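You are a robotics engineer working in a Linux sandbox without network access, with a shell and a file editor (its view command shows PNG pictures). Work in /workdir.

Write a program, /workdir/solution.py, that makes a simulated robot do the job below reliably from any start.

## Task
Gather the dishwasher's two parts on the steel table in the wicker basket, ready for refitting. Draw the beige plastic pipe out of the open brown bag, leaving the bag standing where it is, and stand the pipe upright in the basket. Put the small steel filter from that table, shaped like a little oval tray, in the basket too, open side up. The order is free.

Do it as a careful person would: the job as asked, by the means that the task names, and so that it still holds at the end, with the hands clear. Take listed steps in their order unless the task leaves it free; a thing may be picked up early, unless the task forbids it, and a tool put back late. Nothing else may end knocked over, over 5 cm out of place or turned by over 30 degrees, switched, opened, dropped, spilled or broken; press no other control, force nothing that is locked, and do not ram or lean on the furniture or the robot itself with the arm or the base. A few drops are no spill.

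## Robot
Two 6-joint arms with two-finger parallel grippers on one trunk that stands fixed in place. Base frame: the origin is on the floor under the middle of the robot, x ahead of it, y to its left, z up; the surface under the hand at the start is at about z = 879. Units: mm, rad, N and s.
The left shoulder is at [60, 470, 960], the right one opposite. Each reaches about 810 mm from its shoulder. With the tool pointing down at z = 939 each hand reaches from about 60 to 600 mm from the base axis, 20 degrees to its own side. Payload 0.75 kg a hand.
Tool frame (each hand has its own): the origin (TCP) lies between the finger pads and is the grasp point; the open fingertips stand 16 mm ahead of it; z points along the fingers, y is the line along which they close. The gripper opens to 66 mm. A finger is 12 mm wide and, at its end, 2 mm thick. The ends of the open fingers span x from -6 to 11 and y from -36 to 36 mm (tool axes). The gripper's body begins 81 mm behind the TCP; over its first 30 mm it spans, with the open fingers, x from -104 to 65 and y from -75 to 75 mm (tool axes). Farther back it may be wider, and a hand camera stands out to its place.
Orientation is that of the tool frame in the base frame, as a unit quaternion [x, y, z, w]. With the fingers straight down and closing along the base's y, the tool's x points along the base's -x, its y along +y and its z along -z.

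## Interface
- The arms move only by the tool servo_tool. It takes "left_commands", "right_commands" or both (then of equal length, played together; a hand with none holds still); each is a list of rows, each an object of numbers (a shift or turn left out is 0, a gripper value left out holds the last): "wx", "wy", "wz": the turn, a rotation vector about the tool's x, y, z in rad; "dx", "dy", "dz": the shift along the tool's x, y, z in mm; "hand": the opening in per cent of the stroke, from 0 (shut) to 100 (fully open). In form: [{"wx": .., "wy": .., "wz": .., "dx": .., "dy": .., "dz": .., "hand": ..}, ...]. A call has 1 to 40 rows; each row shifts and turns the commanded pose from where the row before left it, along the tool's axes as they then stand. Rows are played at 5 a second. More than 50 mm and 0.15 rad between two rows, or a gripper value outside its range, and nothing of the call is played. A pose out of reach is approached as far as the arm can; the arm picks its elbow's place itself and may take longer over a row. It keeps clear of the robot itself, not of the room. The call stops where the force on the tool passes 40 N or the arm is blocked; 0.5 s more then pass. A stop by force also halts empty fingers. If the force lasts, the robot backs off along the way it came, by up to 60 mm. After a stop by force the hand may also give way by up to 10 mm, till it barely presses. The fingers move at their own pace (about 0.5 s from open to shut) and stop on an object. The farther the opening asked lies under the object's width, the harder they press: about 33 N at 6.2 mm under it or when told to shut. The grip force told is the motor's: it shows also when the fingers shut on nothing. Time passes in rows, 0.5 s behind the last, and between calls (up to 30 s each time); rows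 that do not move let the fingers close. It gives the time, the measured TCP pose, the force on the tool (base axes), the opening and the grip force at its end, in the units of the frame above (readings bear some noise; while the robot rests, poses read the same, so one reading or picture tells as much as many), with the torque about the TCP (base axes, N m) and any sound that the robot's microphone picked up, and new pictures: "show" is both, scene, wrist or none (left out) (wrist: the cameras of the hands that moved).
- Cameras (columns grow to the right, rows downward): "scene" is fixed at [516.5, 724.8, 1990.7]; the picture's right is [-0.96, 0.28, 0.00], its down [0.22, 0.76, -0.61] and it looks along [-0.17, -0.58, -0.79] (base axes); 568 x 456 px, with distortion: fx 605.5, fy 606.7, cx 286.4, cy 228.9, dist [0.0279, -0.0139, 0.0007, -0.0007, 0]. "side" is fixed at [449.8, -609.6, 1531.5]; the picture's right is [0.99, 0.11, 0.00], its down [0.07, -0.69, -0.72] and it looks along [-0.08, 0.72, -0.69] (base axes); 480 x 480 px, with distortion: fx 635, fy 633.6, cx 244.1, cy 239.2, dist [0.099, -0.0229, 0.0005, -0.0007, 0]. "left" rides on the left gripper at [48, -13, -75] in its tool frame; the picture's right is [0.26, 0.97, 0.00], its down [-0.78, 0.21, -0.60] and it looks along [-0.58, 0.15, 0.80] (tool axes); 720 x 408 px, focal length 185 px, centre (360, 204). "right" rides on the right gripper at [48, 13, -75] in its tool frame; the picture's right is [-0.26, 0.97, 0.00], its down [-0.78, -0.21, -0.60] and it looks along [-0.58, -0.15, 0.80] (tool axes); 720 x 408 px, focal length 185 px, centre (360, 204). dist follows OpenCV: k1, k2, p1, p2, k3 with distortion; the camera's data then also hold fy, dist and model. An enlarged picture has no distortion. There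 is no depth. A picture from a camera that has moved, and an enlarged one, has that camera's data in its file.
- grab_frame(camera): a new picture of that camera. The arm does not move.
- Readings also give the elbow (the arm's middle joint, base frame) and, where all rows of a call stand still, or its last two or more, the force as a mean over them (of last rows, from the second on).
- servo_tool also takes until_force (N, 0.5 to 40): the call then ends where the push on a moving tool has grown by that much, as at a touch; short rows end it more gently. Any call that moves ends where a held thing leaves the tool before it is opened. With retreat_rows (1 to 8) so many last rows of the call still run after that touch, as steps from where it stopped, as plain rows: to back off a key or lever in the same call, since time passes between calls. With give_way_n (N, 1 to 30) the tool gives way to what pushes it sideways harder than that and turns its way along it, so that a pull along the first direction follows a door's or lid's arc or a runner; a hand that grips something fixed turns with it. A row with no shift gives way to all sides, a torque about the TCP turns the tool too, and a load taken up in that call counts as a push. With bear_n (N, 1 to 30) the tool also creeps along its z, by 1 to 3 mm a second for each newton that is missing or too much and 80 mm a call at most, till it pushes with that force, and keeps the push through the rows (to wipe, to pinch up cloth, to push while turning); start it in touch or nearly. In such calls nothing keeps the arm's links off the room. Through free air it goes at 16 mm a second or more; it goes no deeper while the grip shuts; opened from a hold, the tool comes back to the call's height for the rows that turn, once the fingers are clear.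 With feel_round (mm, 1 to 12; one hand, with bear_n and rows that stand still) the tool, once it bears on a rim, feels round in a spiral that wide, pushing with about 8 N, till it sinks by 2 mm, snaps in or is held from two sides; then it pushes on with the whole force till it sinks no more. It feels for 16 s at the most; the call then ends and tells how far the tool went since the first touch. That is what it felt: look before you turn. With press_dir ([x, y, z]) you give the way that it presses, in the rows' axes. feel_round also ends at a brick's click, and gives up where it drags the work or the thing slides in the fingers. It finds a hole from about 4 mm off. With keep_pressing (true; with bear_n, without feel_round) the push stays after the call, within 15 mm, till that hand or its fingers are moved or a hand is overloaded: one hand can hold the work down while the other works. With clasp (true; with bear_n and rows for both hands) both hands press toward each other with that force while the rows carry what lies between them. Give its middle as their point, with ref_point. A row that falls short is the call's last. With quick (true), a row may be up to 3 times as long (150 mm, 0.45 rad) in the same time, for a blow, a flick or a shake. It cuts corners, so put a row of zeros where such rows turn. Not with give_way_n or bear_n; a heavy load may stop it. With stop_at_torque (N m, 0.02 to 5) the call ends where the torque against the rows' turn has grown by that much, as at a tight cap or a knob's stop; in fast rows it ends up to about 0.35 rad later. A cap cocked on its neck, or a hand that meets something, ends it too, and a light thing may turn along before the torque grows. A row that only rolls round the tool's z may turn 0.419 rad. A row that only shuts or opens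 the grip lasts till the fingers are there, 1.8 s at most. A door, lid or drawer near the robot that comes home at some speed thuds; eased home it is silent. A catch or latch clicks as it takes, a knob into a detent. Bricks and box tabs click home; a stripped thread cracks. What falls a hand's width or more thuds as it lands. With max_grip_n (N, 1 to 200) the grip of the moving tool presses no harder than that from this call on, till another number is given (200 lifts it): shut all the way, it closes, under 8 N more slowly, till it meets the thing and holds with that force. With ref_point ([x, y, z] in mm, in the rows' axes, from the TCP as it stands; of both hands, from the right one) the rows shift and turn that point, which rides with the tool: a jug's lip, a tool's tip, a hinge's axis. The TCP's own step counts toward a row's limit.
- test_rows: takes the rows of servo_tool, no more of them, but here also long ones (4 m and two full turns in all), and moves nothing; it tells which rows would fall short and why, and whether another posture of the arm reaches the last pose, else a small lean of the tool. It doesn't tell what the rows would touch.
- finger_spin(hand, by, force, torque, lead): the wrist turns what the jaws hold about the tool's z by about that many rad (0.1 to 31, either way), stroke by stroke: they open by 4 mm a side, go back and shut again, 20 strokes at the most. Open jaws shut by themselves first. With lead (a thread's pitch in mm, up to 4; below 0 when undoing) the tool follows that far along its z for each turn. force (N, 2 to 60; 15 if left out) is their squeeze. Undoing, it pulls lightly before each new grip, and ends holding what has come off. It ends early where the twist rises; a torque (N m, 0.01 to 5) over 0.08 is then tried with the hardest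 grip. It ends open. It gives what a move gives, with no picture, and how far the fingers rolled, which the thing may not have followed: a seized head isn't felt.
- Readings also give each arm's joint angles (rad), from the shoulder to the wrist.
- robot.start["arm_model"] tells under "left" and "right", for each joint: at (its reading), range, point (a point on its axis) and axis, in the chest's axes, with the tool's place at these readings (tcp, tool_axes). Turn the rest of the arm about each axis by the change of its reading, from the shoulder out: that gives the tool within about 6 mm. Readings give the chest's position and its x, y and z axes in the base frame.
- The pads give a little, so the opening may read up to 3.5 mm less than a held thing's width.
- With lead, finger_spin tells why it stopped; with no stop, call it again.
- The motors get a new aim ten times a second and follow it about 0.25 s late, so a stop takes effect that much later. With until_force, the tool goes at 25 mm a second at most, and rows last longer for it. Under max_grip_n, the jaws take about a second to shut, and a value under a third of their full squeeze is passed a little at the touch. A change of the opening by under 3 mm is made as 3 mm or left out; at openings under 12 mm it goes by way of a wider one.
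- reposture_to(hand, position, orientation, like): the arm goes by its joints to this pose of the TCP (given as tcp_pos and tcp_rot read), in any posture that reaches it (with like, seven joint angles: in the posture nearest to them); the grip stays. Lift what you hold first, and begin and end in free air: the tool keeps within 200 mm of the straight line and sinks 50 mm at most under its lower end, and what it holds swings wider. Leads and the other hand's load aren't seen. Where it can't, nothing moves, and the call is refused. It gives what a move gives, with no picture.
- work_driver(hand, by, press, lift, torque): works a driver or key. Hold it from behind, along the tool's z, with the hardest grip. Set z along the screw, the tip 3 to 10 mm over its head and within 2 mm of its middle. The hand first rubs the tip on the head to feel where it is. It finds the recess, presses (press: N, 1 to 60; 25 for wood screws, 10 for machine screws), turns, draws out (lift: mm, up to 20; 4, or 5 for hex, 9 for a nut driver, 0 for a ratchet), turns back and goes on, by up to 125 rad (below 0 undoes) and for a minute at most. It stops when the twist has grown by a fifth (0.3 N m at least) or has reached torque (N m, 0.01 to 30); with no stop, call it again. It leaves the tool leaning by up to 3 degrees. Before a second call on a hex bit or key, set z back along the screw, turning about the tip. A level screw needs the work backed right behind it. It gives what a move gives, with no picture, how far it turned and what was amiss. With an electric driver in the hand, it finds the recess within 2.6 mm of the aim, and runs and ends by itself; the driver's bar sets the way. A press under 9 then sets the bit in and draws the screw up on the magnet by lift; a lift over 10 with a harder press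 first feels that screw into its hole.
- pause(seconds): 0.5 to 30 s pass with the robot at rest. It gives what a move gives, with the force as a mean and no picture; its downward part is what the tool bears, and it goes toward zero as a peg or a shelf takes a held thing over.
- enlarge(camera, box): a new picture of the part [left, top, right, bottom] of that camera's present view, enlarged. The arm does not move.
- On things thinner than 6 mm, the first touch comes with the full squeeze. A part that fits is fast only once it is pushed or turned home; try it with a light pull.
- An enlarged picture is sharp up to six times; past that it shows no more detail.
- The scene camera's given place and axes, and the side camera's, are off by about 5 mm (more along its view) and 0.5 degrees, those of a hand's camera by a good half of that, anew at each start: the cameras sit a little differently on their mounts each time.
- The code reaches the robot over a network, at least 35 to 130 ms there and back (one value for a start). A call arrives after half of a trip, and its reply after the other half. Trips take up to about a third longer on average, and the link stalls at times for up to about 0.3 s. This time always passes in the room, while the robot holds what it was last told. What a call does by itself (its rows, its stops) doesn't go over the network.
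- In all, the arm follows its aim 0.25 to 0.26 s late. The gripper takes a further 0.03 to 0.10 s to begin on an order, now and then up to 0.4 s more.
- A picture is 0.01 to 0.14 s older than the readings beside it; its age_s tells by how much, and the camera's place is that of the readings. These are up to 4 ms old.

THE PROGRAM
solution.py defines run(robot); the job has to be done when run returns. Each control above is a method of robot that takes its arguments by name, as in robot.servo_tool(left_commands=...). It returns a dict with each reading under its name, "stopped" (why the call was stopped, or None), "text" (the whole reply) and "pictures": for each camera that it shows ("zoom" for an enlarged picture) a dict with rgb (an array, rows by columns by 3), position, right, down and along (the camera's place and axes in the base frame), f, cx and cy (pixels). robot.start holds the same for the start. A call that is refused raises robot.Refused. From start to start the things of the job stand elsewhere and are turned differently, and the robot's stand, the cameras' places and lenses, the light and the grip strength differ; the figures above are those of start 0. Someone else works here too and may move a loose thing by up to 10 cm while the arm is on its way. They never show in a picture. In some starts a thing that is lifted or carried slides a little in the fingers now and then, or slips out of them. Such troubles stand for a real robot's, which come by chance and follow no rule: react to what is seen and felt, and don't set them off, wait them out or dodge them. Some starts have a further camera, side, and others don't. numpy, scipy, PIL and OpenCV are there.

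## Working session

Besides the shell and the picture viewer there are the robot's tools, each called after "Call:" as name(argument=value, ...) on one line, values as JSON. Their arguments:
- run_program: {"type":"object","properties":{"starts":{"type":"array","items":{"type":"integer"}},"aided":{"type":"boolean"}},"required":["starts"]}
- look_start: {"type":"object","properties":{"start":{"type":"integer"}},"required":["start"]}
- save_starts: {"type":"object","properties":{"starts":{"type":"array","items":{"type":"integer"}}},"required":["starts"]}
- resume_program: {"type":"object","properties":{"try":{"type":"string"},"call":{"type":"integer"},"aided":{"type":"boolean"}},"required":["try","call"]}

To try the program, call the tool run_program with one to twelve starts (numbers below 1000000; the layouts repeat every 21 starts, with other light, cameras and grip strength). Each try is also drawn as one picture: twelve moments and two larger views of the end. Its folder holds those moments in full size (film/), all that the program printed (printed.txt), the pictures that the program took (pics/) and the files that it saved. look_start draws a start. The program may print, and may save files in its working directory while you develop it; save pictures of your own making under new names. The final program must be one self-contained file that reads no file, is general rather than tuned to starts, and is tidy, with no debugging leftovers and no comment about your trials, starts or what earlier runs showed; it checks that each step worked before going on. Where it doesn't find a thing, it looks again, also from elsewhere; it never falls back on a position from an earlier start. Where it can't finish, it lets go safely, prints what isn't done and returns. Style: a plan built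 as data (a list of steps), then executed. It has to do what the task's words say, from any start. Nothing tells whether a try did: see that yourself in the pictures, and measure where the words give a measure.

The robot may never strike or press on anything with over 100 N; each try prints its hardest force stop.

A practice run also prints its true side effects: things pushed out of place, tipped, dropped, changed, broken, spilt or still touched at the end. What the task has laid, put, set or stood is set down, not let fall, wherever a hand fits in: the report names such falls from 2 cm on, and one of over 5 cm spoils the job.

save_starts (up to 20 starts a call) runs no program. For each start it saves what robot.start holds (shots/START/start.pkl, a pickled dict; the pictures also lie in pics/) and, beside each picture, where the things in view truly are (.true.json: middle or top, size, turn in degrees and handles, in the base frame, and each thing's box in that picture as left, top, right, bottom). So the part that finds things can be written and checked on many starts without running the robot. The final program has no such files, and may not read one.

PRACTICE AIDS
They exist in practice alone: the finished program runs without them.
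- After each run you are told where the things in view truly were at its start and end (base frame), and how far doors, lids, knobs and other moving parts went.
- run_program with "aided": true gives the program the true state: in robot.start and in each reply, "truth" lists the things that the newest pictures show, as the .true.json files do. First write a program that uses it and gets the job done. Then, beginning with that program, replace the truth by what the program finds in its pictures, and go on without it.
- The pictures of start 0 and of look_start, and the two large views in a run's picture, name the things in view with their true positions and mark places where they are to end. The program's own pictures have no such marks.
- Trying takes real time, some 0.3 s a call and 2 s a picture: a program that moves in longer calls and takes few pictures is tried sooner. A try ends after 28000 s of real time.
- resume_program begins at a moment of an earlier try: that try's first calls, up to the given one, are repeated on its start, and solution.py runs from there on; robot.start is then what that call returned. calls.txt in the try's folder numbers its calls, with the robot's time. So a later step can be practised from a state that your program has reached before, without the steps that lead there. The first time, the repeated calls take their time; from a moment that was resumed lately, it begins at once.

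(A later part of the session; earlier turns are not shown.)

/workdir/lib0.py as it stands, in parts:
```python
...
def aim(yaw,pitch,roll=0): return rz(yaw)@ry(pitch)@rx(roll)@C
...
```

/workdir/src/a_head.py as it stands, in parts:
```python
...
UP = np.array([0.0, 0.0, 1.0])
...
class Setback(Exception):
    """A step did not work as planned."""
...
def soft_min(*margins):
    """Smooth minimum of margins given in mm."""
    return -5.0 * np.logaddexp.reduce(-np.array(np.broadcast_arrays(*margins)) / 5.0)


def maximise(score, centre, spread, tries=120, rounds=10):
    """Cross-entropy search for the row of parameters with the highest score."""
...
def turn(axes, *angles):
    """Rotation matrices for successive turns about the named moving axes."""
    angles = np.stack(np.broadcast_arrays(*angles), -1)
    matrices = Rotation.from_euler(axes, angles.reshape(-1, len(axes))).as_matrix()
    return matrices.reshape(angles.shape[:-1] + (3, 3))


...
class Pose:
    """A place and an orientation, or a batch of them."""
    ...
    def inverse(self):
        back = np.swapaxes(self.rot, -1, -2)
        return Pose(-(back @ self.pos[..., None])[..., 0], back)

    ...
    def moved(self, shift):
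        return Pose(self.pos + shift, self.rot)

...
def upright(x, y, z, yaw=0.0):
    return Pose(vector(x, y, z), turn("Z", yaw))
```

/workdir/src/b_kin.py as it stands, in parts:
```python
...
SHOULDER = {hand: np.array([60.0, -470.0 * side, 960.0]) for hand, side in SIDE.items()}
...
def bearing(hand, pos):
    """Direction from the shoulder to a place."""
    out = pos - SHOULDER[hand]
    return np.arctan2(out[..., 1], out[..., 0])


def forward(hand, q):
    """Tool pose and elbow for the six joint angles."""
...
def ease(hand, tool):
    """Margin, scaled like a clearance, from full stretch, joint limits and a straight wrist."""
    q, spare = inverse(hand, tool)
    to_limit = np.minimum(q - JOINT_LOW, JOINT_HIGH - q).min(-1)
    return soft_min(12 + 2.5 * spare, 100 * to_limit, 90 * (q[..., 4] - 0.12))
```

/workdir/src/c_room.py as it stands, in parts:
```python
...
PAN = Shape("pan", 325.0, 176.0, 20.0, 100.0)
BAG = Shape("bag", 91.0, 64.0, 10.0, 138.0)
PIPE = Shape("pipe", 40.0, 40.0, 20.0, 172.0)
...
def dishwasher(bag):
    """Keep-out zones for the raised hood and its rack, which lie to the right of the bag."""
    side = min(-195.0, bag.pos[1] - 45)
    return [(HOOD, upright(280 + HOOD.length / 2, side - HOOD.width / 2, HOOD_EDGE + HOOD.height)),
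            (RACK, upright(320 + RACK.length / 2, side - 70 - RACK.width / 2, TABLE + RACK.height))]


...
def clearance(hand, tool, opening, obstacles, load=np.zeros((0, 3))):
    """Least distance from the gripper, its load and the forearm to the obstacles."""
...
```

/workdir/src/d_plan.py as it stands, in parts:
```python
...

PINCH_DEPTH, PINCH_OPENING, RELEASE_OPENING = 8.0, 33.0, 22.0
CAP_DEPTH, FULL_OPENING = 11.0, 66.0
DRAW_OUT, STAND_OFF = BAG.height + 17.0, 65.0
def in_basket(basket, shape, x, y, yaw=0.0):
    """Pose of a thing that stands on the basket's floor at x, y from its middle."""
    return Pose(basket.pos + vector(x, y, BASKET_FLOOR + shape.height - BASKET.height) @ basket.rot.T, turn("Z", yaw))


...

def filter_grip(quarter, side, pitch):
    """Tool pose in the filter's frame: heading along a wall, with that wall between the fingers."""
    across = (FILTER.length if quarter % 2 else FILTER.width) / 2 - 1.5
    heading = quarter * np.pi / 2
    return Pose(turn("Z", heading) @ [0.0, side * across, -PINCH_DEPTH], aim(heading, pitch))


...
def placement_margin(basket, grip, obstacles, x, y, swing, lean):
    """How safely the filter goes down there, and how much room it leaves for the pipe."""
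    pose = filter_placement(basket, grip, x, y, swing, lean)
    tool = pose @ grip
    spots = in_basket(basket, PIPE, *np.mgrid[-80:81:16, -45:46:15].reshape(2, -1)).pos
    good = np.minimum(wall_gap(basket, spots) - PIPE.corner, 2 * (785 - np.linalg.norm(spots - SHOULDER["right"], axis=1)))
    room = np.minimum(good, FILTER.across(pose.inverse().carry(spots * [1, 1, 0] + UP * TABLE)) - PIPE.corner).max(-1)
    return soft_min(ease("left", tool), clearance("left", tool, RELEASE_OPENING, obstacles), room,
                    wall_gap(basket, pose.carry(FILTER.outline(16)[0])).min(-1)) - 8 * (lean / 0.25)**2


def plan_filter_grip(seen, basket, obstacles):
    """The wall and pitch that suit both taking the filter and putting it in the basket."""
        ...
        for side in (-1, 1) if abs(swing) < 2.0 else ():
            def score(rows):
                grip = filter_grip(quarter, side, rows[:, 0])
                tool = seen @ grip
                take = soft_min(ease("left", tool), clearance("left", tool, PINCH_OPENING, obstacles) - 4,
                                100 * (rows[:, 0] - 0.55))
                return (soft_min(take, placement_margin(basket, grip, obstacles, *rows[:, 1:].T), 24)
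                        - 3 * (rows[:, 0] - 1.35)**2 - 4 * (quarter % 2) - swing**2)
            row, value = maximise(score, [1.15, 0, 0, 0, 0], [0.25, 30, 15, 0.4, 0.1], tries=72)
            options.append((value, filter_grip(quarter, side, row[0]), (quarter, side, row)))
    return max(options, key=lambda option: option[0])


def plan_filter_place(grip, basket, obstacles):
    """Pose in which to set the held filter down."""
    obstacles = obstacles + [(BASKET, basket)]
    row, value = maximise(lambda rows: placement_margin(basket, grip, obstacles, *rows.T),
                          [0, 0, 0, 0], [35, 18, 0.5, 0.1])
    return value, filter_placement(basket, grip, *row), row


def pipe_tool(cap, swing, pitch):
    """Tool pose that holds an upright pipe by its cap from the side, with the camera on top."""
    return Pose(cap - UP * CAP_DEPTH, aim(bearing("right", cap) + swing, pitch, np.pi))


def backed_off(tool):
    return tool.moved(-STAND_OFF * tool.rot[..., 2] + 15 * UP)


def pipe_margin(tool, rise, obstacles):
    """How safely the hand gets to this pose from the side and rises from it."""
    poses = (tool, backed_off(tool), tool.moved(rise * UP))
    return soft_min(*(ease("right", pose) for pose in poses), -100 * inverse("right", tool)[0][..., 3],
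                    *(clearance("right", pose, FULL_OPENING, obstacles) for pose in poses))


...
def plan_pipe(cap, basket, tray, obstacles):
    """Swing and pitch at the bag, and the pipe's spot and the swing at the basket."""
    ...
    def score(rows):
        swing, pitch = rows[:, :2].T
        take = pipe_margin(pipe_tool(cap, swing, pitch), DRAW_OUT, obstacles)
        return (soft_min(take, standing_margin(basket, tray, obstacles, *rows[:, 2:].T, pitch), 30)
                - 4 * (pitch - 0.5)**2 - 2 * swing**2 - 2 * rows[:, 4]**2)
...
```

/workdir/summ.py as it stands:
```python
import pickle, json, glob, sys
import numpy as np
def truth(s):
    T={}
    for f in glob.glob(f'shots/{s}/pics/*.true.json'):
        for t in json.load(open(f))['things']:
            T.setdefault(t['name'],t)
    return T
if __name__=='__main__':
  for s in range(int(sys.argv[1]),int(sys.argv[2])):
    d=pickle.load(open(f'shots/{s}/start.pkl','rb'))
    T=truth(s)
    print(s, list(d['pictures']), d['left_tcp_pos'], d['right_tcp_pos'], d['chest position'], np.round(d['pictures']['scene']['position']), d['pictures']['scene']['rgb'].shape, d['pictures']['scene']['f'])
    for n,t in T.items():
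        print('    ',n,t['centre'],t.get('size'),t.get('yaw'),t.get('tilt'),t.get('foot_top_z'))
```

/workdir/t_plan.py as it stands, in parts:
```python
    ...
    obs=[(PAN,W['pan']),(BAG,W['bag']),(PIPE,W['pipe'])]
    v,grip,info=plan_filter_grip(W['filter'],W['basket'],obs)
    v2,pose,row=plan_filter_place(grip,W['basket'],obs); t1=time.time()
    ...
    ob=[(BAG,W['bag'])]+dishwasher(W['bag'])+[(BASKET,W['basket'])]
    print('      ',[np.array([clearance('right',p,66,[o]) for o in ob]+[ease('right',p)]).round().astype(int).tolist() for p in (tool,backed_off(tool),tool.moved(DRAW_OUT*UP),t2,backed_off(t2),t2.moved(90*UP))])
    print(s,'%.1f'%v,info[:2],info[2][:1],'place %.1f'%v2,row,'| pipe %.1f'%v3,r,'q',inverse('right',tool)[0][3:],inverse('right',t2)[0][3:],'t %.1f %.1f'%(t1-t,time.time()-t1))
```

View /workdir/view/a.png

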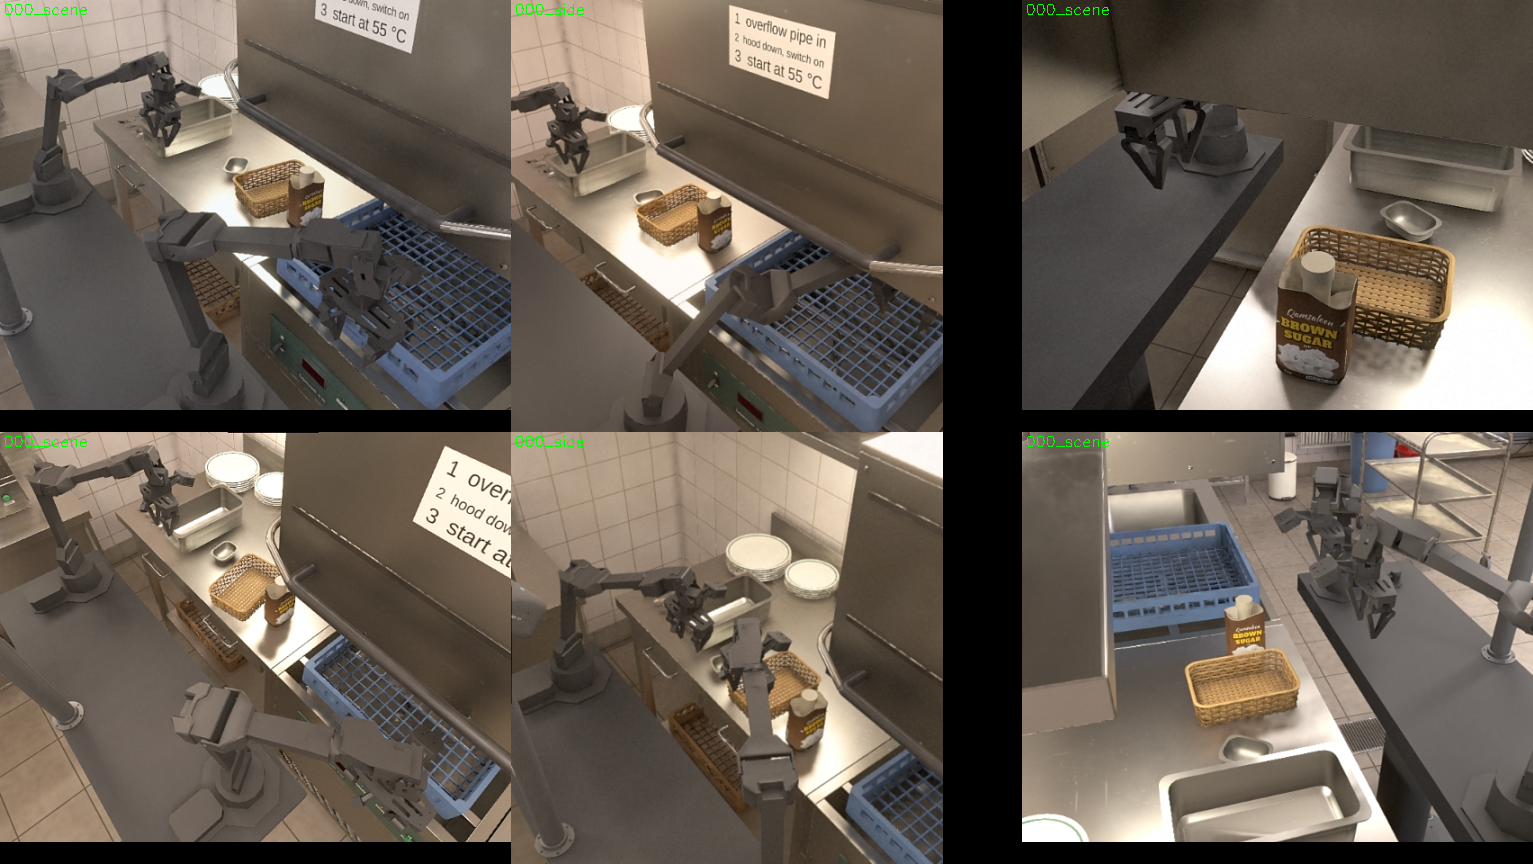

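```bash
cd /workdir && cat > src/e_arm.py <<'E'
# ---------------------------------------------------------------- moving an arm

class Arm:
    """Moves one arm along joint paths and makes up for its sag and friction."""

    def __init__(self, robot, hand, readings):
        self.robot, self.hand, self.readings = robot, hand, readings
        self.goal = self.command = self.joints
        self.learned = np.zeros((2, 6))

    @property
    def joints(self):
        return np.delete(self.readings[self.hand + "_joint angles"], 2)

    @property
    def tool(self):
        return forward(self.hand, self.joints)[0]

    @property
    def opening(self):
        return self.readings[self.hand + "_width"]

    def lead(self, q, direction=0):
        """How far each joint's command must lead for the joint to arrive at q, moving that way."""
        tool = forward(self.hand, q)[0]
        lever = np.hypot(*(tool.pos - HAND_LENGTH / 2 * tool.rot[:, 2] - SHOULDER[self.hand])[:2])
        down, up = self.learned + 1e-3 * np.array([[-3, -10 - 0.072 * lever, -18, -4, -8, -5], [3, -5, 5, 4, 4, 5]])
        return (up + down) / 2 + direction * (up - down) / 2

    def play(self, commands, opening=None, **options):
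        """Send joint commands as rows of the tool; False if the arm did not follow them."""
        rows = []
        for command in commands:
            step = forward(self.hand, self.command)[0].inverse() @ forward(self.hand, command)[0]
            count = int(max(np.linalg.norm(step.pos) / 40, Rotation.from_matrix(step.rot).magnitude() / 0.13)) + 1
            poses = forward(self.hand, np.linspace(self.command, command, count + 1))[0]
            steps = Pose(poses.pos[:-1], poses.rot[:-1]).inverse() @ Pose(poses.pos[1:], poses.rot[1:])
            for values in np.c_[steps.pos, Rotation.from_matrix(steps.rot).as_rotvec()].tolist():
                rows.append(dict(zip(("dx", "dy", "dz", "wx", "wy", "wz"), values)))
            self.command = command
        if opening is not None:
            rows[0]["hand"] = 100.0 * opening / FULL_OPENING
        for first in range(0, len(rows), 40):
            reply = self.robot.servo_tool(**{self.hand + "_commands": rows[first:first + 40]}, **options)
            self.readings.update(reply)
            if reply["stopped"] or "short" in reply["text"]:
                self.goal, self.command = self.joints, self.joints + self.lead(self.joints)
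                return False
        return True

    def trace(self, path):
        """Follow a list of joint angles and come to rest at the last."""
        commands, last = [], self.joints
        for q in path:
            direction = np.sign(q - last) * (np.abs(q - last) > 0.0015)
            last = np.where(direction != 0, q, last)
            if not commands:
                commands.append(self.joints + self.lead(q, direction))
            commands.append(q + self.lead(q, direction))
        self.goal = q
        if not self.play(commands + [commands[-1]] * 2 + [q + self.lead(q)]):
            return False
        miss = 0.7 * np.clip(q - self.joints, -0.015, 0.015)
        self.learned += [miss * (direction < 0), miss * (direction > 0)]
        return True

    def move(self, target, step=25.0, within=None):
        """Take the tool in a straight line to a pose; with within, to that many mm of it."""
        for _ in range(3):
            start = forward(self.hand, self.goal)[0]
            spin = Rotation.from_matrix(start.rot.T @ target.rot).as_rotvec()
            count = int(max(np.linalg.norm(target.pos - start.pos) / step, np.linalg.norm(spin) / 0.1)) + 1
            share = np.linspace(0, 1, count + 1)[1:, None]
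            path, spare = inverse(self.hand, Pose(start.pos + share * (target.pos - start.pos),
                                                  start.rot @ Rotation.from_rotvec(share * spin).as_matrix()))
            if spare[-1] < -6:
                raise Setback(f"a place is out of the {self.hand} arm's reach")
            followed = self.trace(path)
            if followed and (within is None or np.linalg.norm(self.tool.pos - target.pos) < within):
                return
        if not followed:
            raise Setback(f"the {self.hand} arm is held up")

    def swing(self, q):
        """Go by the joints to a posture in free air."""
        command = q + self.lead(q)
        tool = forward(self.hand, command)[0]
        try:
            self.readings.update(self.robot.reposture_to(
                hand=self.hand, position=tool.pos.tolist(), like=np.insert(command, 2, 0.0).tolist(),
                orientation=Rotation.from_matrix(tool.rot).as_quat().tolist()))
            self.goal, self.command = q, command
        except self.robot.Refused:
            count = int(np.abs(q - self.goal).max() / 0.07) + 1
            self.trace(np.linspace(self.goal, q, count + 1)[1:])
        if np.abs(self.joints - q).max() > 0.15:
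            raise Setback(f"the {self.hand} arm is held up")

    def grip(self, opening, force=None):
        self.play([self.command] * 4, opening, **({"max_grip_n": force} if force else {}))


E
python - <<'E'
import re
p='/workdir/src/d_plan.py'; s=open(p).read()
s=s.replace("PINCH_DEPTH, PINCH_OPENING, RELEASE_OPENING = 8.0, 33.0, 22.0","PINCH_DEPTH, PINCH_OPENING, RELEASE_OPENING = 5.0, 33.0, 20.0")
s=s.replace('''def filter_grip(quarter, side, pitch):
    """Tool pose in the filter's frame: heading along a wall, with that wall between the fingers."""
    across = (FILTER.length if quarter % 2 else FILTER.width) / 2 - 1.5
    heading = quarter * np.pi / 2
    return Pose(turn("Z", heading) @ [0.0, side * across, -PINCH_DEPTH], aim(heading, pitch))
''','''def filter_grip(quarter, side, pitch, bank=0.0):
    """Tool pose in the filter's frame: heading along a wall, with that wall between the fingers."""
    across = (FILTER.length if quarter % 2 else FILTER.width) / 2 - 1.5
    heading = quarter * np.pi / 2
    return Pose(turn("Z", heading) @ [0.0, side * across, -PINCH_DEPTH], turn("ZX", heading, bank) @ aim(0.0, pitch))
''')
a=s.index("            def score(rows):\n                grip = filter_grip"); b=s.index("def plan_filter_place")
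s=s[:a]+'''            def score(rows):
                pitch, bank = rows[:, :2].T
                tool = seen @ filter_grip(quarter, side, pitch, bank)
                take = soft_min(ease("left", tool), clearance("left", tool, PINCH_OPENING, obstacles) - 3, 100 * (pitch - 0.55))
                put = placement_margin(basket, filter_grip(quarter, side, pitch), obstacles, *rows[:, 2:].T)
                return soft_min(take, put, 24) - 3 * (pitch - 1.35)**2 - 4 * (bank / 0.15)**2 - 3 * (quarter % 2) - swing**2
            row, value = maximise(score, [1.1, 0, 0, 0, 0, 0], [0.25, 0.08, 30, 15, 0.4, 0.1], rounds=12)
            options.append((value, (quarter, side, *row[:2])))
    return max(options)


'''+s[b:]
s=s.replace("- 8 * (lean / 0.25)**2","- 5 * (lean / 0.25)**2")
s=s.replace('''    return soft_min(*(ease("right", pose) for pose in poses), -100 * inverse("right", tool)[0][..., 3],
                    *(clearance("right", pose, FULL_OPENING, obstacles) for pose in poses))''','''    return soft_min(*(ease("right", pose) for pose in poses), -100 * inverse("right", tool)[0][..., 3],
                    *(clearance("right", pose, FULL_OPENING, obstacles) + allowance
                      for pose, allowance in zip(poses, (tight, 0, 0))))''')
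s=s.replace("def pipe_margin(tool, rise, obstacles):","def pipe_margin(tool, rise, obstacles, tight=0.0):")
s=s.replace("DRAW_OUT, obstacles)\n","DRAW_OUT, obstacles, tight=10.0)\n")
open(p,'w').write(s)
p='/workdir/t_plan.py'; s=open(p).read()
s=s.replace("v,grip,info=plan_filter_grip(W['filter'],W['basket'],obs)","v,info=plan_filter_grip(W['filter'],W['basket'],obs); grip=filter_grip(*info[:3])")
s=s.replace("    print('      ',","    0 and print('      ',").replace("info[:2],info[2][:1]","np.array(info),'take %.0f'%clearance('left',W['filter']@filter_grip(*info),33,obs+[(BASKET,W['basket'])]),'put %.0f'%clearance('left',pose@grip,20,obs+[(BASKET,W['basket'])])")
open(p,'w').write(s)
E
python t_plan.py
```

```text
1.1368683772161603e-13 3.3306690738754696e-16 (array([0.5, 0.3, 1. , 0.4, 0.8, 2. ]), np.float64(46.194146221690175))
1.1368683772161603e-13 3.3306690738754696e-16 (array([0.5, 0.3, 1. , 0.4, 0.8, 2. ]), np.float64(46.194146221690175))
0 20.2 [ 0.   -1.    1.52 -0.  ] take 41 put 30 place 24.2 [-45.8   -0.12  -0.86   0.04] | pipe 20.2 [-1.    0.33 49.52 -2.57 -0.48] q [-1.33  1.29 -1.18] [-1.58  0.65 -1.3 ] t 1.6 0.9
1 11.4 [ 1.    1.    1.46 -0.01] take 30 put 23 place 17.7 [-31.82  -4.84  -0.44   0.11] | pipe 18.8 [-0.87  0.33 59.84 25.15 -0.44] q [-1.39  1.14 -1.23] [-1.15  0.62 -1.85] t 2.3 0.9
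2 -1.6 [ 0.   -1.    0.73 -0.06] take 4 put 23 place 15.4 [-26.92  -0.08   0.15  -0.2 ] | pipe 17.2 [-0.39  0.21 60.54 25.   -0.46] q [-1.56  0.52 -1.46] [-1.47  0.61 -1.54] t 2.3 0.9
3 13.7 [ 3.   -1.    1.16 -0.01] take 37 put 27 place 19.8 [23.21 -0.01 -0.47  0.06] | pipe 17.8 [ -0.61   0.31 -64.07  26.45  -0.34] q [-1.37  0.8  -1.53] [-1.1   0.49 -1.94] t 1.5 0.6
4 15.2 [ 2.   -1.    1.15 -0.  ] take 37 put 26 place 18.7 [19.08  0.2   0.01  0.09] | pipe 17.2 [ -0.89   0.34 -64.02 -23.95  -0.54] q [-1.32  1.13 -1.42] [-1.26  0.72 -1.69] t 1.5 0.6
5 18.8 [ 0.   -1.    1.26 -0.  ] take 48 put 30 place 21.3 [-37.33  -0.85  -0.1    0.06] | pipe 19.5 [-1.02  0.32 55.98 21.07 -0.39] q [-1.33  1.29 -1.25] [-1.14  0.55 -1.88] t 1.5 0.6
6 7.0 [ 1.   -1.    0.95  0.01] take 39 put 14 place 11.0 [-22.05  -2.48  -0.38   0.09] | pipe 16.2 [ -0.91   0.27  65.22 -28.94  -0.61] q [-1.38  1.17 -1.39] [-1.34  0.81 -1.62] t 1.5 0.6
7 3.6 [ 0.   -1.    1.02  0.07] take 15 put 14 place 5.9 [-17.54  -0.63  -0.     0.26] | pipe 11.7 [-0.23  0.06 63.52 28.27 -0.39] q [-2.1   0.37 -0.99] [-1.87  0.56 -1.19] t 1.6 0.6
8 17.7 [ 0.   -1.    1.34  0.04] take 31 put 30 place 20.8 [-37.14  -0.16  -0.23   0.1 ] | pipe 20.0 [ -0.82   0.32  58.85 -21.99  -0.44] q [-1.4   1.06 -1.31] [-1.37  0.58 -1.59] t 1.6 0.6
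9 17.2 [ 0.   -1.    1.27  0.02] take 31 put 30 place 19.8 [19.21 -0.02 -0.56  0.1 ] | pipe 19.1 [ -0.69   0.32 -62.72 -26.82  -0.47] q [-1.35  0.89 -1.51] [-1.28  0.63 -1.69] t 1.9 0.8
10 0.9 [ 2.   -1.    0.99  0.  ] take 36 put 4 place 1.4 [ -2.62 -17.34  -0.33   0.07] | pipe 8.5 [ -0.59  -0.03  71.53 -32.13  -0.26] q [-1.95  0.88 -1.04] [-2.03  0.4  -1.09] t 1.5 0.6
11 16.1 [ 2.   -1.    1.28 -0.05] take 26 put 30 place 21.0 [36.71  0.05  0.08  0.09] | pipe 18.9 [ -1.15   0.32 -56.1  -14.91  -0.49] q [-1.28  1.43 -1.3 ] [-1.59  0.66 -1.28] t 1.0 0.6
12 19.1 [ 0.   -1.    1.31  0.02] take 38 put 30 place 21.9 [37.65  0.15 -0.6   0.05] | pipe 20.6 [ -0.72   0.32 -55.58 -19.99  -0.39] q [-1.41  0.93 -1.4 ] [-1.14  0.55 -1.88] t 1.5 0.6
13 15.3 [0.   1.   1.13 0.01] take 40 put 23 place 17.0 [-13.31  10.68   0.92   0.09] | pipe 15.5 [ -1.04   0.32  66.8  -31.99  -0.46] q [-1.3   1.31 -1.37] [-1.41  0.6  -1.54] t 1.6 0.6
14 1.9 [ 2.   -1.    1.07  0.04] take 9 put 16 place 5.8 [-18.1   -1.54  -0.07   0.29] | pipe 17.2 [-0.94  0.29 64.3  26.44 -0.4 ] q [-1.38  1.21 -1.34] [-1.7   0.56 -1.24] t 1.5 0.6
15 17.8 [ 0.  -1.   1.2 -0. ] take 52 put 30 place 20.4 [19.22  0.14 -0.13  0.04] | pipe 18.6 [ -0.82   0.33 -63.12 -27.73  -0.43] q [-1.32  1.05 -1.49] [-1.37  0.57 -1.59] t 1.0 0.6
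16 17.9 [ 0.   -1.    1.37 -0.01] take 31 put 31 place 22.1 [-38.95  -0.33  -0.51   0.08] | pipe 20.7 [-0.8   0.32 54.97 19.7  -0.51] q [-1.41  1.04 -1.31] [-1.43  0.67 -1.48] t 1.0 0.6
17 17.5 [ 2.   -1.    1.18  0.  ] take 48 put 28 place 19.5 [19.14  0.07 -0.29  0.07] | pipe 17.9 [ -0.92   0.36 -63.33 -28.25  -0.39] q [-1.29  1.16 -1.43] [-1.15  0.55 -1.85] t 1.6 0.6
18 16.4 [0.   1.   1.24 0.03] take 28 put 33 place 22.7 [46.4   0.01 -0.66 -0.2 ] | pipe 20.2 [ -0.74   0.39 -46.63  14.7   -0.42] q [-1.36  0.97 -1.35] [-1.04  0.61 -1.96] t 1.5 0.6
19 18.4 [ 0.   -1.    1.24  0.  ] take 47 put 30 place 21.4 [-37.73  -0.82   0.03   0.04] | pipe 20.0 [-0.99  0.33 55.85 20.34 -0.48] q [-1.3   1.25 -1.41] [-1.46  0.63 -1.47] t 1.0 0.6
20 15.1 [ 1.   -1.    1.18 -0.01] take 45 put 28 place 20.7 [25.34  0.12 -0.23  0.03] | pipe 18.3 [ -0.93   0.33 -62.96  28.06  -0.48] q [-1.32  1.18 -1.4 ] [-1.31  0.64 -1.65] t 1.0 0.7
```

```bash
cd /workdir && cat > dev_log.py <<'E'
import pickle
np.set_printoptions(precision=2,suppress=True,linewidth=200)
class Logger:
    def __init__(s,robot):
        s._r=robot; s.start=robot.start; s.Refused=robot.Refused; s.log=[('start',None,robot.start)]; s.truth={}; s.t=0; s.note(robot.start)
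    def note(s,r):
        t=r.get('truth') or []
        if isinstance(t,dict): t=t.get('things',t)
        s.truth.update({x['name']:x for x in t}); s.t=r.get('time',s.t)
    def __getattr__(s,name):
        def call(**kw):
            try: r=getattr(s._r,name)(**kw)
            except s.Refused as e:
                print('   REFUSED',name,e); raise
            s.log.append((name,kw,r)); s.note(r)
            if r.get('stopped') or 'short' in r['text']: print('   STOP',len(s.log)-1,name,r.get('stopped'),r['text'][:400].replace('\n',' | '))
            return r
        return call
    def save(s): pickle.dump(s.log,open('log.pkl','wb'))
NAMES=dict(pipe='dishwasher overflow pipe',basket='bread basket',filter='dishwasher filter',bag='bag of sugar',pan='long steel pan')
E
cat > e5.py <<'E'
def folded(hand,heading,radius=330.,z=1090.,pitch=0.7):
    pos=SHOULDER[hand]*[1,1,0]+[radius*np.cos(heading),radius*np.sin(heading),z]
    return inverse(hand,Pose(pos,aim(heading,pitch)))[0]
def run(robot):
    r=Logger(robot); rd=dict(robot.start); L,R=Arm(r,'left',rd),Arm(r,'right',rd)
    def T(n):
        t=r.truth[NAMES[n]]; return upright(*t['centre'][:2],t['foot_top_z'][1],np.radians(t['yaw']))
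    def say(a,tag,*names):
        print('%-8s'%tag,len(r.log)-1,'t%.1f'%r.t,a.tool.pos.round(),'err',(a.tool.pos-forward(a.hand,a.goal)[0].pos).round(1),'dq',(1000*(a.joints-a.goal)).round(),'F',rd[a.hand+'_wrist_force'],'w',a.opening,[(n,r.truth[NAMES[n]]['centre'],r.truth[NAMES[n]]['yaw'],r.truth[NAMES[n]]['tilt'],r.truth[NAMES[n]]['foot_top_z']) for n in names])
    def pic(*cs):
        for c in cs: r.grab_frame(camera=c)
    try:
        for a,hd in ((L,0.8),(R,-0.3)):
            h0=bearing(a.hand,a.tool.pos); r0=np.hypot(*(a.tool.pos-SHOULDER[a.hand])[:2])
            if a is R: a.swing(folded(a.hand,h0,r0,1070.,0.9)); say(a,'lower')
            a.swing(folded(a.hand,h0)); say(a,'fold'); a.swing(folded(a.hand,hd)); say(a,'park')
        pic('scene','side')
        L.swing(folded('left',-0.6,330,1130,1.1)); pic('left'); say(L,'look')
        bag=T('pipe').moved(-37*UP); obs=[(PAN,T('pan')),(BAG,bag),(PIPE,T('pipe'))]
        v,info=plan_filter_grip(T('filter'),T('basket'),obs); print(v,np.array(info)); grip=filter_grip(*info[:3])
        def high(tool,rise):
            t=tool.moved(rise*UP)
            while inverse('left',t)[1]<3:
                b=bearing('left',t.pos); t=Pose(t.pos,turn('ZYZ',b,-0.03,-b)@t.rot)
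            return t
        tool=T('filter')@filter_grip(*info)
        L.swing(inverse('left',high(tool,140))[0]); pic('left'); say(L,'above','filter')
        L.grip(PINCH_OPENING)
        L.move(high(T('filter')@filter_grip(*info),60),within=3); pic('left'); say(L,'hover','filter')
        tool=T('filter')@filter_grip(*info)
        L.move(high(tool,35),within=3); pic('left'); say(L,'near','filter')
        L.move(tool,step=10,within=3); pic('left'); say(L,'down','filter','basket')
        L.grip(0,20); pic('left'); say(L,'shut','filter')
        L.move(high(tool,105),step=15); pic('left'); say(L,'up','filter')
        v,pose,row=plan_filter_place(grip,T('basket'),obs); print(v,row); put=pose@grip
        L.move(high(put,95),within=4); pic('left','scene'); say(L,'over','filter','basket')
        L.move(high(put,45),step=12,within=3); pic('left'); say(L,'low','filter','basket')
        L.move(put.moved(2*UP),step=8,within=2); pic('left'); say(L,'down','filter','basket')
        L.grip(RELEASE_OPENING); pic('left'); say(L,'open','filter','basket')
        L.move(high(put,70),step=12); pic('left'); say(L,'up','filter','basket')
        L.move(high(put,130)); L.swing(folded('left',-0.6,330,1130,1.1)); pic('left'); L.swing(folded('left',0.8)); pic('scene','side')
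        row,v=plan_pipe(T('pipe').pos,T('basket'),T('filter'),[(BAG,bag)]+dishwasher(bag)); print(v,row)
        tool=pipe_tool(T('pipe').pos,*row[:2]); back=backed_off(tool)
        far=back.moved(-40*tool.rot[:,2]+45*UP); q=inverse('right',far)[0]
        q0=folded('right',0.); q0[0]=min(q[0],0.2); R.swing(q0); say(R,'turn')
        q1=q0.copy(); q1[3:]=q[3:]; R.swing(q1); say(R,'flip')
        R.swing(q); pic('right'); say(R,'far','pipe')
        R.move(back,within=3); pic('right'); say(R,'back','pipe')
        r.enlarge(camera='right',box=[240,80,480,216])
        R.move(tool,step=10,within=2); pic('right'); say(R,'at','pipe','bag')
        R.grip(0,15); pic('right'); say(R,'shut','pipe','bag')
        R.move(tool.moved(80*UP),step=10); pic('right'); say(R,'half','pipe','bag')
        R.move(tool.moved(DRAW_OUT*UP),step=10,within=3); pic('right','scene'); say(R,'out','pipe','bag')
        put=pipe_tool(in_basket(T('basket'),PIPE,*row[2:4]).pos,row[4],row[1])
        up=put.moved(DRAW_OUT*UP)
        while inverse('right',up)[1]<0: up=up.moved(-5*UP)
        print('up',up.pos)
        R.move(up,step=20); pic('right'); say(R,'carried','pipe','bag')
        R.move(put.moved(75*UP),step=15,within=3); pic('right','scene'); say(R,'over','pipe','basket')
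        R.move(put.moved(15*UP),step=10,within=2); pic('right'); say(R,'low','pipe','basket')
        R.move(put,step=4,within=2); pic('right'); say(R,'down','pipe','basket')
        R.grip(44); pic('right'); say(R,'ajar','pipe')
        R.grip(66); R.move(backed_off(put),step=12); pic('right','scene','side'); say(R,'away','pipe','basket','filter','bag')
    except Setback as e: print('SETBACK',e)
    finally: r.save()
E
cat src/a_head.py src/b_kin.py src/c_room.py src/d_plan.py src/e_arm.py dev_log.py e5.py > solution.py
```

```text
(no output)
```

Call:
run_program(starts=[0,7], aided=true)

```text
start 0: the program ran to its end; ended at 103 s after 77 calls; force stops 0; side effects: none; picture: runs/011_start0/film.png
truly, at the start (base frame, mm): dishwasher overflow pipe middle [401.0, -150.0, 968.0], turned 180.0 degrees; bread basket middle [391.0, 16.0, 911.0], turned 176.0 degrees; dishwasher filter middle [505.0, 196.0, 895.0], turned -59.0 degrees; bag of sugar middle [401.0, -150.0, 948.0], turned 180.0 degrees; long steel pan middle [500.0, 368.0, 929.0], turned -180.0 degrees; spoon drawer middle [460.0, -2.0, 758.0], slid to 0.0 (shut 0.0, open 384.0)
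truly, at the end (base frame, mm): dishwasher overflow pipe middle [342.0, 20.0, 969.0], turned -135.0 degrees; bread basket middle [391.0, 16.0, 911.0], turned 176.0 degrees; dishwasher filter middle [434.0, 14.0, 899.0], turned -99.0 degrees; bag of sugar middle [401.0, -150.0, 948.0], turned -180.0 degrees; fork middle [450.0, 638.0, 884.0], turned 180.0 degrees; soup spoon middle [450.0, 588.0, 884.0], turned -180.0 degrees; fork middle [450.0, 538.0, 884.0], turned 180.0 degrees; spoon drawer middle [460.0, -2.0, 758.0], slid to 0.0 (shut 0.0, open 384.0); cutlery dryer start button middle [-40.0, 945.0, 960.0], slid to -0.0 (shut 0.0, open 5.0); long steel pan middle [500.0, 368.0, 929.0], turned -180.0 degrees
truly, parts that move: spoon drawer slides from 0 (shut) to 384 (open) mm: 0 at the start, 0 to 0 on the way, 0 at the end; hood washer spray arm turns from 0 (shut) to 360 (open) degrees: 0 at the start, 0 to 0 on the way, 0 at the end; hood washer power switch turns from 0 (shut) to 50 (open) degrees: -0 at the start, -0 to -0 on the way, -0 at the end; ramekin drawer slides from 0 (shut) to 384 (open) mm: 0 at the start, 0 to 0 on the way, 0 at the end; cutlery dryer start button slides from 0 (shut) to 5 (open) mm: -0 at the start, -0 to -0 on the way, -0 at the end
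 180.0, 0, [882.0, 1054.0])]
at       54 t74.4 [ 400. -149. 1043.] err [-0.9  0.5  0.1] dq [ 2. -2. -1.  4. -1. -2.] F [-1.8, -3.8, -4.7] w 66.0 [('pipe', [401.0, -150.0, 968.0], 180.0, 0, [882.0, 1054.0]), ('bag', [401.0, -150.0, 948.0], 180.0, 0, [879.0, 1017.0])]
shut     56 t77.6 [ 400. -149. 1044.] err [-0.7  0.9  0.7] dq [ 2. -2. -3.  4. -1. -2.] F [-0.1, -2.0, 0.2] w 36.0 [('pipe', [400.0, -154.0, 969.0], 180.0, 3, [882.0, 1056.0]), ('bag', [401.0, -150.0, 948.0], -180.0, 0, [879.0, 1017.0])]
half     58 t81.0 [ 400. -149. 1124.] err [-0.8  0.5  1. ] dq [ 2. -1. -5.  5.  2. -4.] F [-0.1, 1.3, -2.1] w 36.0 [('pipe', [399.0, -153.0, 1048.0], -180.0, 3, [961.0, 1135.0]), ('bag', [401.0, -150.0, 948.0], -180.0, 0, [879.0, 1017.0])]
out      61 t84.2 [ 401. -150. 1198.] err [0.  0.1 0.1] dq [-0.  1. -3.  2.  1. -2.] F [-2.2, -5.6, -5.9] w 36.0 [('pipe', [399.0, -153.0, 1121.0], -180.0, 3, [1034.0, 1208.0]), ('bag', [401.0, -150.0, 948.0], -180.0, 0, [879.0, 1017.0])]
up [ 340.07   18.77 1202.  ]
carried  63 t87.7 [ 341.   19. 1198.] err [ 0.9  0.3 -3.9] dq [ 1.  7. -1. -1.  9.  1.] F [2.6, 6.5, 2.6] w 36.0 [('pipe', [340.0, 13.0, 1123.0], -135.0, 4, [1036.0, 1210.0]), ('bag', [401.0, -150.0, 948.0], -180.0, 0, [879.0, 1017.0])]
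over     66 t90.5 [ 339.   19. 1122.] err [-1.3  0.4 -0.5] dq [ 1. -2.  2.  6. -4. -8.] F [-2.4, -7.5, -5.6] w 36.0 [('pipe', [341.0, 13.0, 1048.0], -135.0, 4, [960.0, 1135.0]), ('basket', [391.0, 16.0, 911.0], 176.0, 0, [879.0, 944.0])]
low      68 t93.7 [ 341.   19. 1062.] err [ 0.6 -0.   0.1] dq [-1.  0. -2.  5. -0. -9.] F [-1.9, -4.3, -1.8] w 36.0 [('pipe', [344.0, 13.0, 989.0], -136.0, 4, [901.0, 1076.0]), ('basket', [391.0, 16.0, 911.0], 176.0, 0, [879.0, 944.0])]
down     70 t96.1 [ 341.   18. 1046.] err [ 1.  -0.9 -0.6] dq [-3. -1.  4. -6. -3.  8.] F [0.7, -3.9, -2.8] w 36.0 [('pipe', [345.0, 12.0, 974.0], -136.0, 4, [886.0, 1061.0]), ('basket', [391.0, 16.0, 911.0], 176.0, 0, [879.0, 944.0])]
ajar     72 t97.7 [ 341.   19. 1048.] err [ 1.3 -0.2  1.3] dq [ -3.  -1.   2. -15.  -2.  16.] F [1.6, 0.8, -0.1] w 44.0 [('pipe', [344.0, 15.0, 970.0], -135.0, 3, [883.0, 1057.0])]
away     77 t102.1 [ 289.  -15. 1083.] err [ 0.4  0.  -0.4] dq [-1.  1.  1. -6. -0.  7.] F [1.1, -1.2, -2.9] w 66.0 [('pipe', [342.0, 20.0, 969.0], -135.0, 0, [883.0, 1055.0]), ('basket', [391.0, 16.0, 911.0], 176.0, 0, [879.0, 944.0]), ('filter', [434.0, 14.0, 899.0], -99.0, 0, [883.0, 915.0]), ('bag', [401.0, -150.0, 948.0], -180.0, 0, [879.0, 1017.0])]

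start 7: the program ran to its end; ended at 38 s after 29 calls; force stops 2, the hardest at 40 N; side effects: dw filter is still touched; picture: runs/011_start7/film.png
truly, at the start (base frame, mm): dishwasher overflow pipe middle [696.0, -100.0, 968.0], turned 180.0 degrees; bread basket middle [651.0, 57.0, 911.0], turned -165.0 degrees; dishwasher filter middle [549.0, 251.0, 895.0], turned -27.0 degrees; wash rack middle [575.0, -564.0, 921.0], turned -90.0 degrees; long steel pan middle [500.0, 418.0, 929.0], turned -180.0 degrees; hood washer spray arm middle [575.0, -564.0, 808.0], turned to 0.0 degrees (shut 0.0, open 360.0); spoon drawer middle [460.0, 48.0, 758.0], slid to 0.0 (shut 0.0, open 384.0)
truly, at the end (base frame, mm): dishwasher overflow pipe middle [696.0, -100.0, 968.0], turned 180.0 degrees; bread basket middle [651.0, 57.0, 911.0], turned -165.0 degrees; dishwasher filter middle [667.0, 51.0, 942.0], turned -33.0 degrees; bag of sugar middle [696.0, -100.0, 948.0], turned 180.0 degrees; wash rack middle [575.0, -564.0, 921.0], turned -90.0 degrees; spoon drawer middle [460.0, 48.0, 758.0], slid to 0.0 (shut 0.0, open 384.0); hood washer spray arm middle [575.0, -564.0, 808.0], turned to 0.0 degrees (shut 0.0, open 360.0); hood washer power switch middle [261.0, -414.0, 728.0], turned to -0.0 degrees (shut 0.0, open 50.0); long steel pan middle [500.0, 418.0, 929.0], turned -180.0 degrees; dessert plate middle [875.0, 408.0, 923.0], turned -123.0 degrees; dessert plate middle [876.0, 408.0, 914.0], turned -91.0 degrees; dessert plate middle [875.0, 408.0, 906.0], turned 176.0 degrees; dessert plate middle [875.0, 408.0, 897.0], turned -134.0 degrees
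truly, parts that move: hood washer spray arm turns from 0 (shut) to 360 (open) degrees: 0 at the start, 0 to 0 on the way, 0 at the end; spoon drawer slides from 0 (shut) to 384 (open) mm: 0 at the start, 0 to 0 on the way, 0 at the end; ramekin drawer slides from 0 (shut) to 384 (open) mm: 0 at the start, 0 to 0 on the way, 0 at the end; hood washer power switch turns from 0 (shut) to 50 (open) degrees: -0 at the start, -0 to -0 on the way, -0 at the end; hood washer start button slides from 0 (shut) to 5 (open) mm: -0 at the start, -0 to -0 on the way, -0 at the end
0, 895.0], -27.0, 0, [879.0, 911.0])]
hover    14 t18.9 [535. 223. 965.] err [ 0.7  0.6 -1.5] dq [-1.  3. -1. -5. -0.  4.] F [2.3, -1.9, -0.2] w 33.1 [('filter', [549.0, 251.0, 895.0], -27.0, 0, [879.0, 911.0])]
near     16 t20.7 [534. 223. 941.] err [-0.2  1.   0.3] dq [-1. -2.  2. -4.  1.  5.] F [-0.4, 0.8, -1.2] w 33.1 [('filter', [549.0, 251.0, 895.0], -27.0, 0, [879.0, 911.0])]
down     18 t22.9 [535. 223. 906.] err [ 0.2  0.1 -0.4] dq [-1.  1. -0.  1. -1. -3.] F [2.7, -2.7, -0.9] w 33.1 [('filter', [549.0, 251.0, 895.0], -27.0, 0, [879.0, 911.0]), ('basket', [651.0, 57.0, 911.0], -165.0, 0, [879.0, 944.0])]
shut     20 t25.1 [535. 223. 907.] err [1.  0.4 1. ] dq [-1. -1. -0. -6. -3. -5.] F [2.2, -0.3, 0.1] w 2.6 [('filter', [546.0, 246.0, 895.0], -27.0, 0, [879.0, 911.0])]
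up       22 t28.2 [ 535.  223. 1012.] err [0.1 0.1 0.6] dq [-1. -2.  1.  1. -3. -0.] F [3.4, -1.0, -0.6] w 2.3 [('filter', [546.0, 247.0, 999.0], -26.0, 3, [982.0, 1017.0])]
5.914511778224544 [-17.54  -0.63  -0.     0.26]
over     26 t33.1 [ 650.   34. 1020.] err [-0.5 -1.1  2.2] dq [  1.   5. -16.   5.   9.  -4.] F [17.3, -13.1, 5.3] w 2.3 [('filter', [667.0, 51.0, 1002.0], -33.0, 23, [966.0, 1038.0]), ('basket', [651.0, 57.0, 911.0], -165.0, 0, [879.0, 944.0])]
   STOP 27 servo_tool stopped in row 4 (left hand): the force on the tool passed its limit at 40 N (the readings are from after the stop); the commanded pose is now the measured one time: 34.4 | left_tcp_pos: [649.7, 34.8, 1007.2] | left_tcp_rot: [0.259, 0.858, -0.133, 0.423] | left_wrist_force: [-21.0, 16.1, -7.7] | left_torque: [-0.24, -0.36, 0.0] | left_width: 2.3 | left_grasp_force: 17.9 | left_joint angles: [0.646, 0.937, 0.0, 0.504, -0.051, 0.784, 0.075] | left_elbow: [281.0, 303.0, 1090.0] | right_tcp_pos: [375.1, -567.1, 1091.3] | right_tcp_rot: [0.135, 0.896, -0.063, 0.418] | right_wrist_
   STOP 29 servo_tool stopped in row 5 (left hand): the force on the tool passed its limit at 40 N (the readings are from after the stop); the commanded pose is now the measured one time: 38.1 | left_tcp_pos: [651.7, 33.8, 967.5] | left_tcp_rot: [0.264, 0.866, -0.126, 0.406] | left_wrist_force: [1.3, -1.3, 1.2] | left_torque: [0.06, 0.03, -0.01] | left_width: 2.3 | left_grasp_force: 18.2 | left_joint angles: [0.646, 0.977, 0.0, 0.538, -0.054, 0.75, 0.075] | left_elbow: [284.8, 299.9, 1077.9] | right_tcp_pos: [375.1, -567.2, 1091.5] | right_tcp_rot: [0.136, 0.896, -0.063, 0.418] | right_wrist_force
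SETBACK the left arm is held up
```

```bash
cd /workdir && cat runs/011_start7/printed.txt | cut -c1-330 | head -20; python - <<'E'
import pickle
L=pickle.load(open('/workdir/runs/011_start7/log.pkl','rb'))
for i in range(23,30):
    n,k,r=L[i]; print(i,n,len(k.get('left_commands',[])),r.get('stopped'),r.get('left_joint angles'),r.get('left_wrist_force')); 
print(L[28][2]['text'])
E
cat > e6.py <<'E'
def run(robot):
    r=Logger(robot); rd=dict(robot.start); L=Arm(r,'left',rd)
    try:
        for q3 in (0.9,0.7,0.6,0.5,0.4,0.3):
            q0=np.array([0.3,1.05-q3/2,q3,0,0.7,0]); L.swing(q0); print('q3',q3,'spare',inverse('left',L.tool)[1],L.tool.pos,rd['left_wrist_force'])
            for d in ((1,1,0),(-1,-1,0),(1,-1,0),(-1,1,0),(1,0,0),(-1,0,0),(0,1,0),(0,-1,0),(0,0,1),(0,0,-1),(1,-1,1),(-1,1,-1),(1,-1,-1),(-1,1,1)):
                dr=np.array([0,d[0],d[1],0,d[2],0.]); q=L.joints; ld=L.lead(q,dr)
                ok=L.play([q+ld]+[q+ld+dr*0.012*k for k in (1,2,3)])
                if not ok: L.command=L.joints
                F=np.array(rd['left_wrist_force']); print('   ',d,ok,'|F| %.0f'%np.linalg.norm(F),F,'moved',(1000*(L.joints-q)).round(),'lead',(1000*(L.command-L.joints)).round())
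        print(r.test_rows(left_commands=[{'dz':10.},{'dx':-300.}])['text'])
    finally: r.save()
E
cat src/a_head.py src/b_kin.py src/c_room.py src/d_plan.py src/e_arm.py dev_log.py e6.py > solution.py
```

```text
fold     1 t2.2 [ 274.  217. 1092.] err [ 0.9 -0.5  1.7] dq [ -1.   6. -13.  -0.  14.   0.] F [7.1, -8.0, 7.2] w 66.1 []
park     2 t4.8 [ 291.  707. 1091.] err [ 1.5 -0.   0.6] dq [ 4.  4. -5. -2.  2. -0.] F [6.3, 4.5, 1.3] w 66.1 []
lower    3 t7.1 [ 442. -756. 1066.] err [ 2.4 -1.5 -4.3] dq [  2.  17. -11.  -5.   7.   5.] F [12.9, -10.4, 4.2] w 66.1 []
fold     4 t8.5 [ 326. -669. 1091.] err [ 1.6 -0.8  1.2] dq [  0.   9. -13.   3.  11.  -5.] F [9.4, -4.3, 6.1] w 66.1 []
park     5 t9.6 [ 376. -569. 1091.] err [ 0.6 -1.4  1.4] dq [ -0.   4.  -8. -10.   6.   9.] F [9.4, -4.8, 5.2] w 66.1 []
look     9 t12.1 [ 330.  286. 1133.] err [-2.2  2.7  2.9] dq [ -3. -16.   7.  -0.  -2.   2.] F [-7.9, 4.9, -11.7] w 66.1 []
3.5773491767674392 [ 0.   -1.    1.02  0.07]
above    11 t15.1 [ 529.  224. 1053.] err [-5.2  1.1  7.1] dq [  0. -22.   8.   9.   9.  -5.] F [-14.5, 6.5, -5.2] w 66.1 [('filter', [549.0, 251.0, 895.0], -27.0, 0, [879.0, 911.0])]
hover    14 t18.9 [535. 223. 965.] err [ 0.7  0.6 -1.5] dq [-1.  3. -1. -5. -0.  4.] F [2.3, -1.9, -0.2] w 33.1 [('filter', [549.0, 251.0, 895.0], -27.0, 0, [879.0, 911.0])]
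near     16 t20.7 [534. 223. 941.] err [-0.2  1.   0.3] dq [-1. -2.  2. -4.  1.  5.] F [-0.4, 0.8, -1.2] w 33.1 [('filter', [549.0, 251.0, 895.0], -27.0, 0, [879.0, 911.0])]
down     18 t22.9 [535. 223. 906.] err [ 0.2  0.1 -0.4] dq [-1.  1. -0.  1. -1. -3.] F [2.7, -2.7, -0.9] w 33.1 [('filter', [549.0, 251.0, 895.0], -27.0, 0, [879.0, 911.0]), ('basket', [651.0, 57.0, 911.0], -165.0, 0, [879.0, 944.0])]
shut     20 t25.1 [535. 223. 907.] err [1.  0.4 1. ] dq [-1. -1. -0. -6. -3. -5.] F [2.2, -0.3, 0.1] w 2.6 [('filter', [546.0, 246.0, 895.0], -27.0, 0, [879.0, 911.0])]
up       22 t28.2 [ 535.  223. 1012.] err [0.1 0.1 0.6] dq [-1. -2.  1.  1. -3. -0.] F [3.4, -1.0, -0.6] w 2.3 [('filter', [546.0, 247.0, 999.0], -26.0, 3, [982.0, 1017.0])]
5.914511778224544 [-17.54  -0.63  -0.     0.26]
over     26 t33.1 [ 650.   34. 1020.] err [-0.5 -1.1  2.2] dq [  1.   5. -16.   5.   9.  -4.] F [17.3, -13.1, 5.3] w 2.3 [('filter', [667.0, 51.0, 1002.0], -33.0, 23, [966.0, 1038.0]), ('basket', [651.0, 57.0, 911.0], -165.0, 0, [879.0, 944.0])]
   STOP 27 servo_tool stopped in row 4 (left hand): the force on the tool passed its limit at 40 N (the readings are from after the stop); the commanded pose is now the measured one time: 34.4 | left_tcp_pos: [649.7, 34.8, 1007.2] | left_tcp_rot: [0.259, 0.858, -0.133, 0.423] | left_wrist_force: [-21.0, 16.1, -7.7] | left_torque
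   STOP 29 servo_tool stopped in row 5 (left hand): the force on the tool passed its limit at 40 N (the readings are from after the stop); the commanded pose is now the measured one time: 38.1 | left_tcp_pos: [651.7, 33.8, 967.5] | left_tcp_rot: [0.264, 0.866, -0.126, 0.406] | left_wrist_force: [1.3, -1.3, 1.2] | left_torque: [0
SETBACK the left arm is held up
23 servo_tool 13 None [0.646, 0.941, 0.0, 0.485, -0.051, 0.798, 0.068] [22.0, -16.4, 4.7]
24 servo_tool 5 None [0.646, 0.942, 0.0, 0.457, -0.049, 0.81, 0.068] [17.3, -13.1, 5.3]
25 grab_frame 0 None None None
26 grab_frame 0 None None None
27 servo_tool 10 stopped in row 4 (left hand): the force on the tool passed its limit at 40 N (the readings are from after the stop); the commanded pose is now the measured one [0.646, 0.937, 0.0, 0.504, -0.051, 0.784, 0.075] [-21.0, 16.1, -7.7]
28 servo_tool 8 None [0.646, 0.977, 0.0, 0.546, -0.058, 0.761, 0.075] [4.8, -3.4, -2.0]
29 servo_tool 5 stopped in row 5 (left hand): the force on the tool passed its limit at 40 N (the readings are from after the stop); the commanded pose is now the measured one [0.646, 0.977, 0.0, 0.538, -0.054, 0.75, 0.075] [1.3, -1.3, 1.2]
time: 36.5
left_tcp_pos: [650.0, 35.8, 961.5]
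left_tcp_rot: [0.266, 0.87, -0.122, 0.398]
left_wrist_force: [4.8, -3.4, -2.0]
left_torque: [0.17, 0.14, 0.01]
left_width: 2.3
left_grasp_force: 18.2
left_joint angles: [0.646, 0.977, 0.0, 0.546, -0.058, 0.761, 0.075]
left_elbow: [284.8, 299.9, 1077.9]
right_tcp_pos: [375.1, -567.1, 1091.4]
right_tcp_rot: [0.135, 0.896, -0.063, 0.418]
right_wrist_force: [-1.0, 0.5, -1.7]
right_torque: [-0.04, -0.21, 0.01]
right_width: 66.1
right_grasp_force: 0.0
right_joint angles: [-0.298, -0.609, 0.0, 2.248, -0.002, 0.63, 0.002]
right_elbow: [-57.1, -433.9, 1239.9]
left joints allow a turn about the tool's z of: [3.142, -2.967]
chest position: [-0.0, -0.0, 960.1]
chest axes: [[1.0, 0.0, 0.0], [0.0, 1.0, 0.0], [0.0, 0.0, 1.0]]
stops so far: 1, the hardest at 40 N
```

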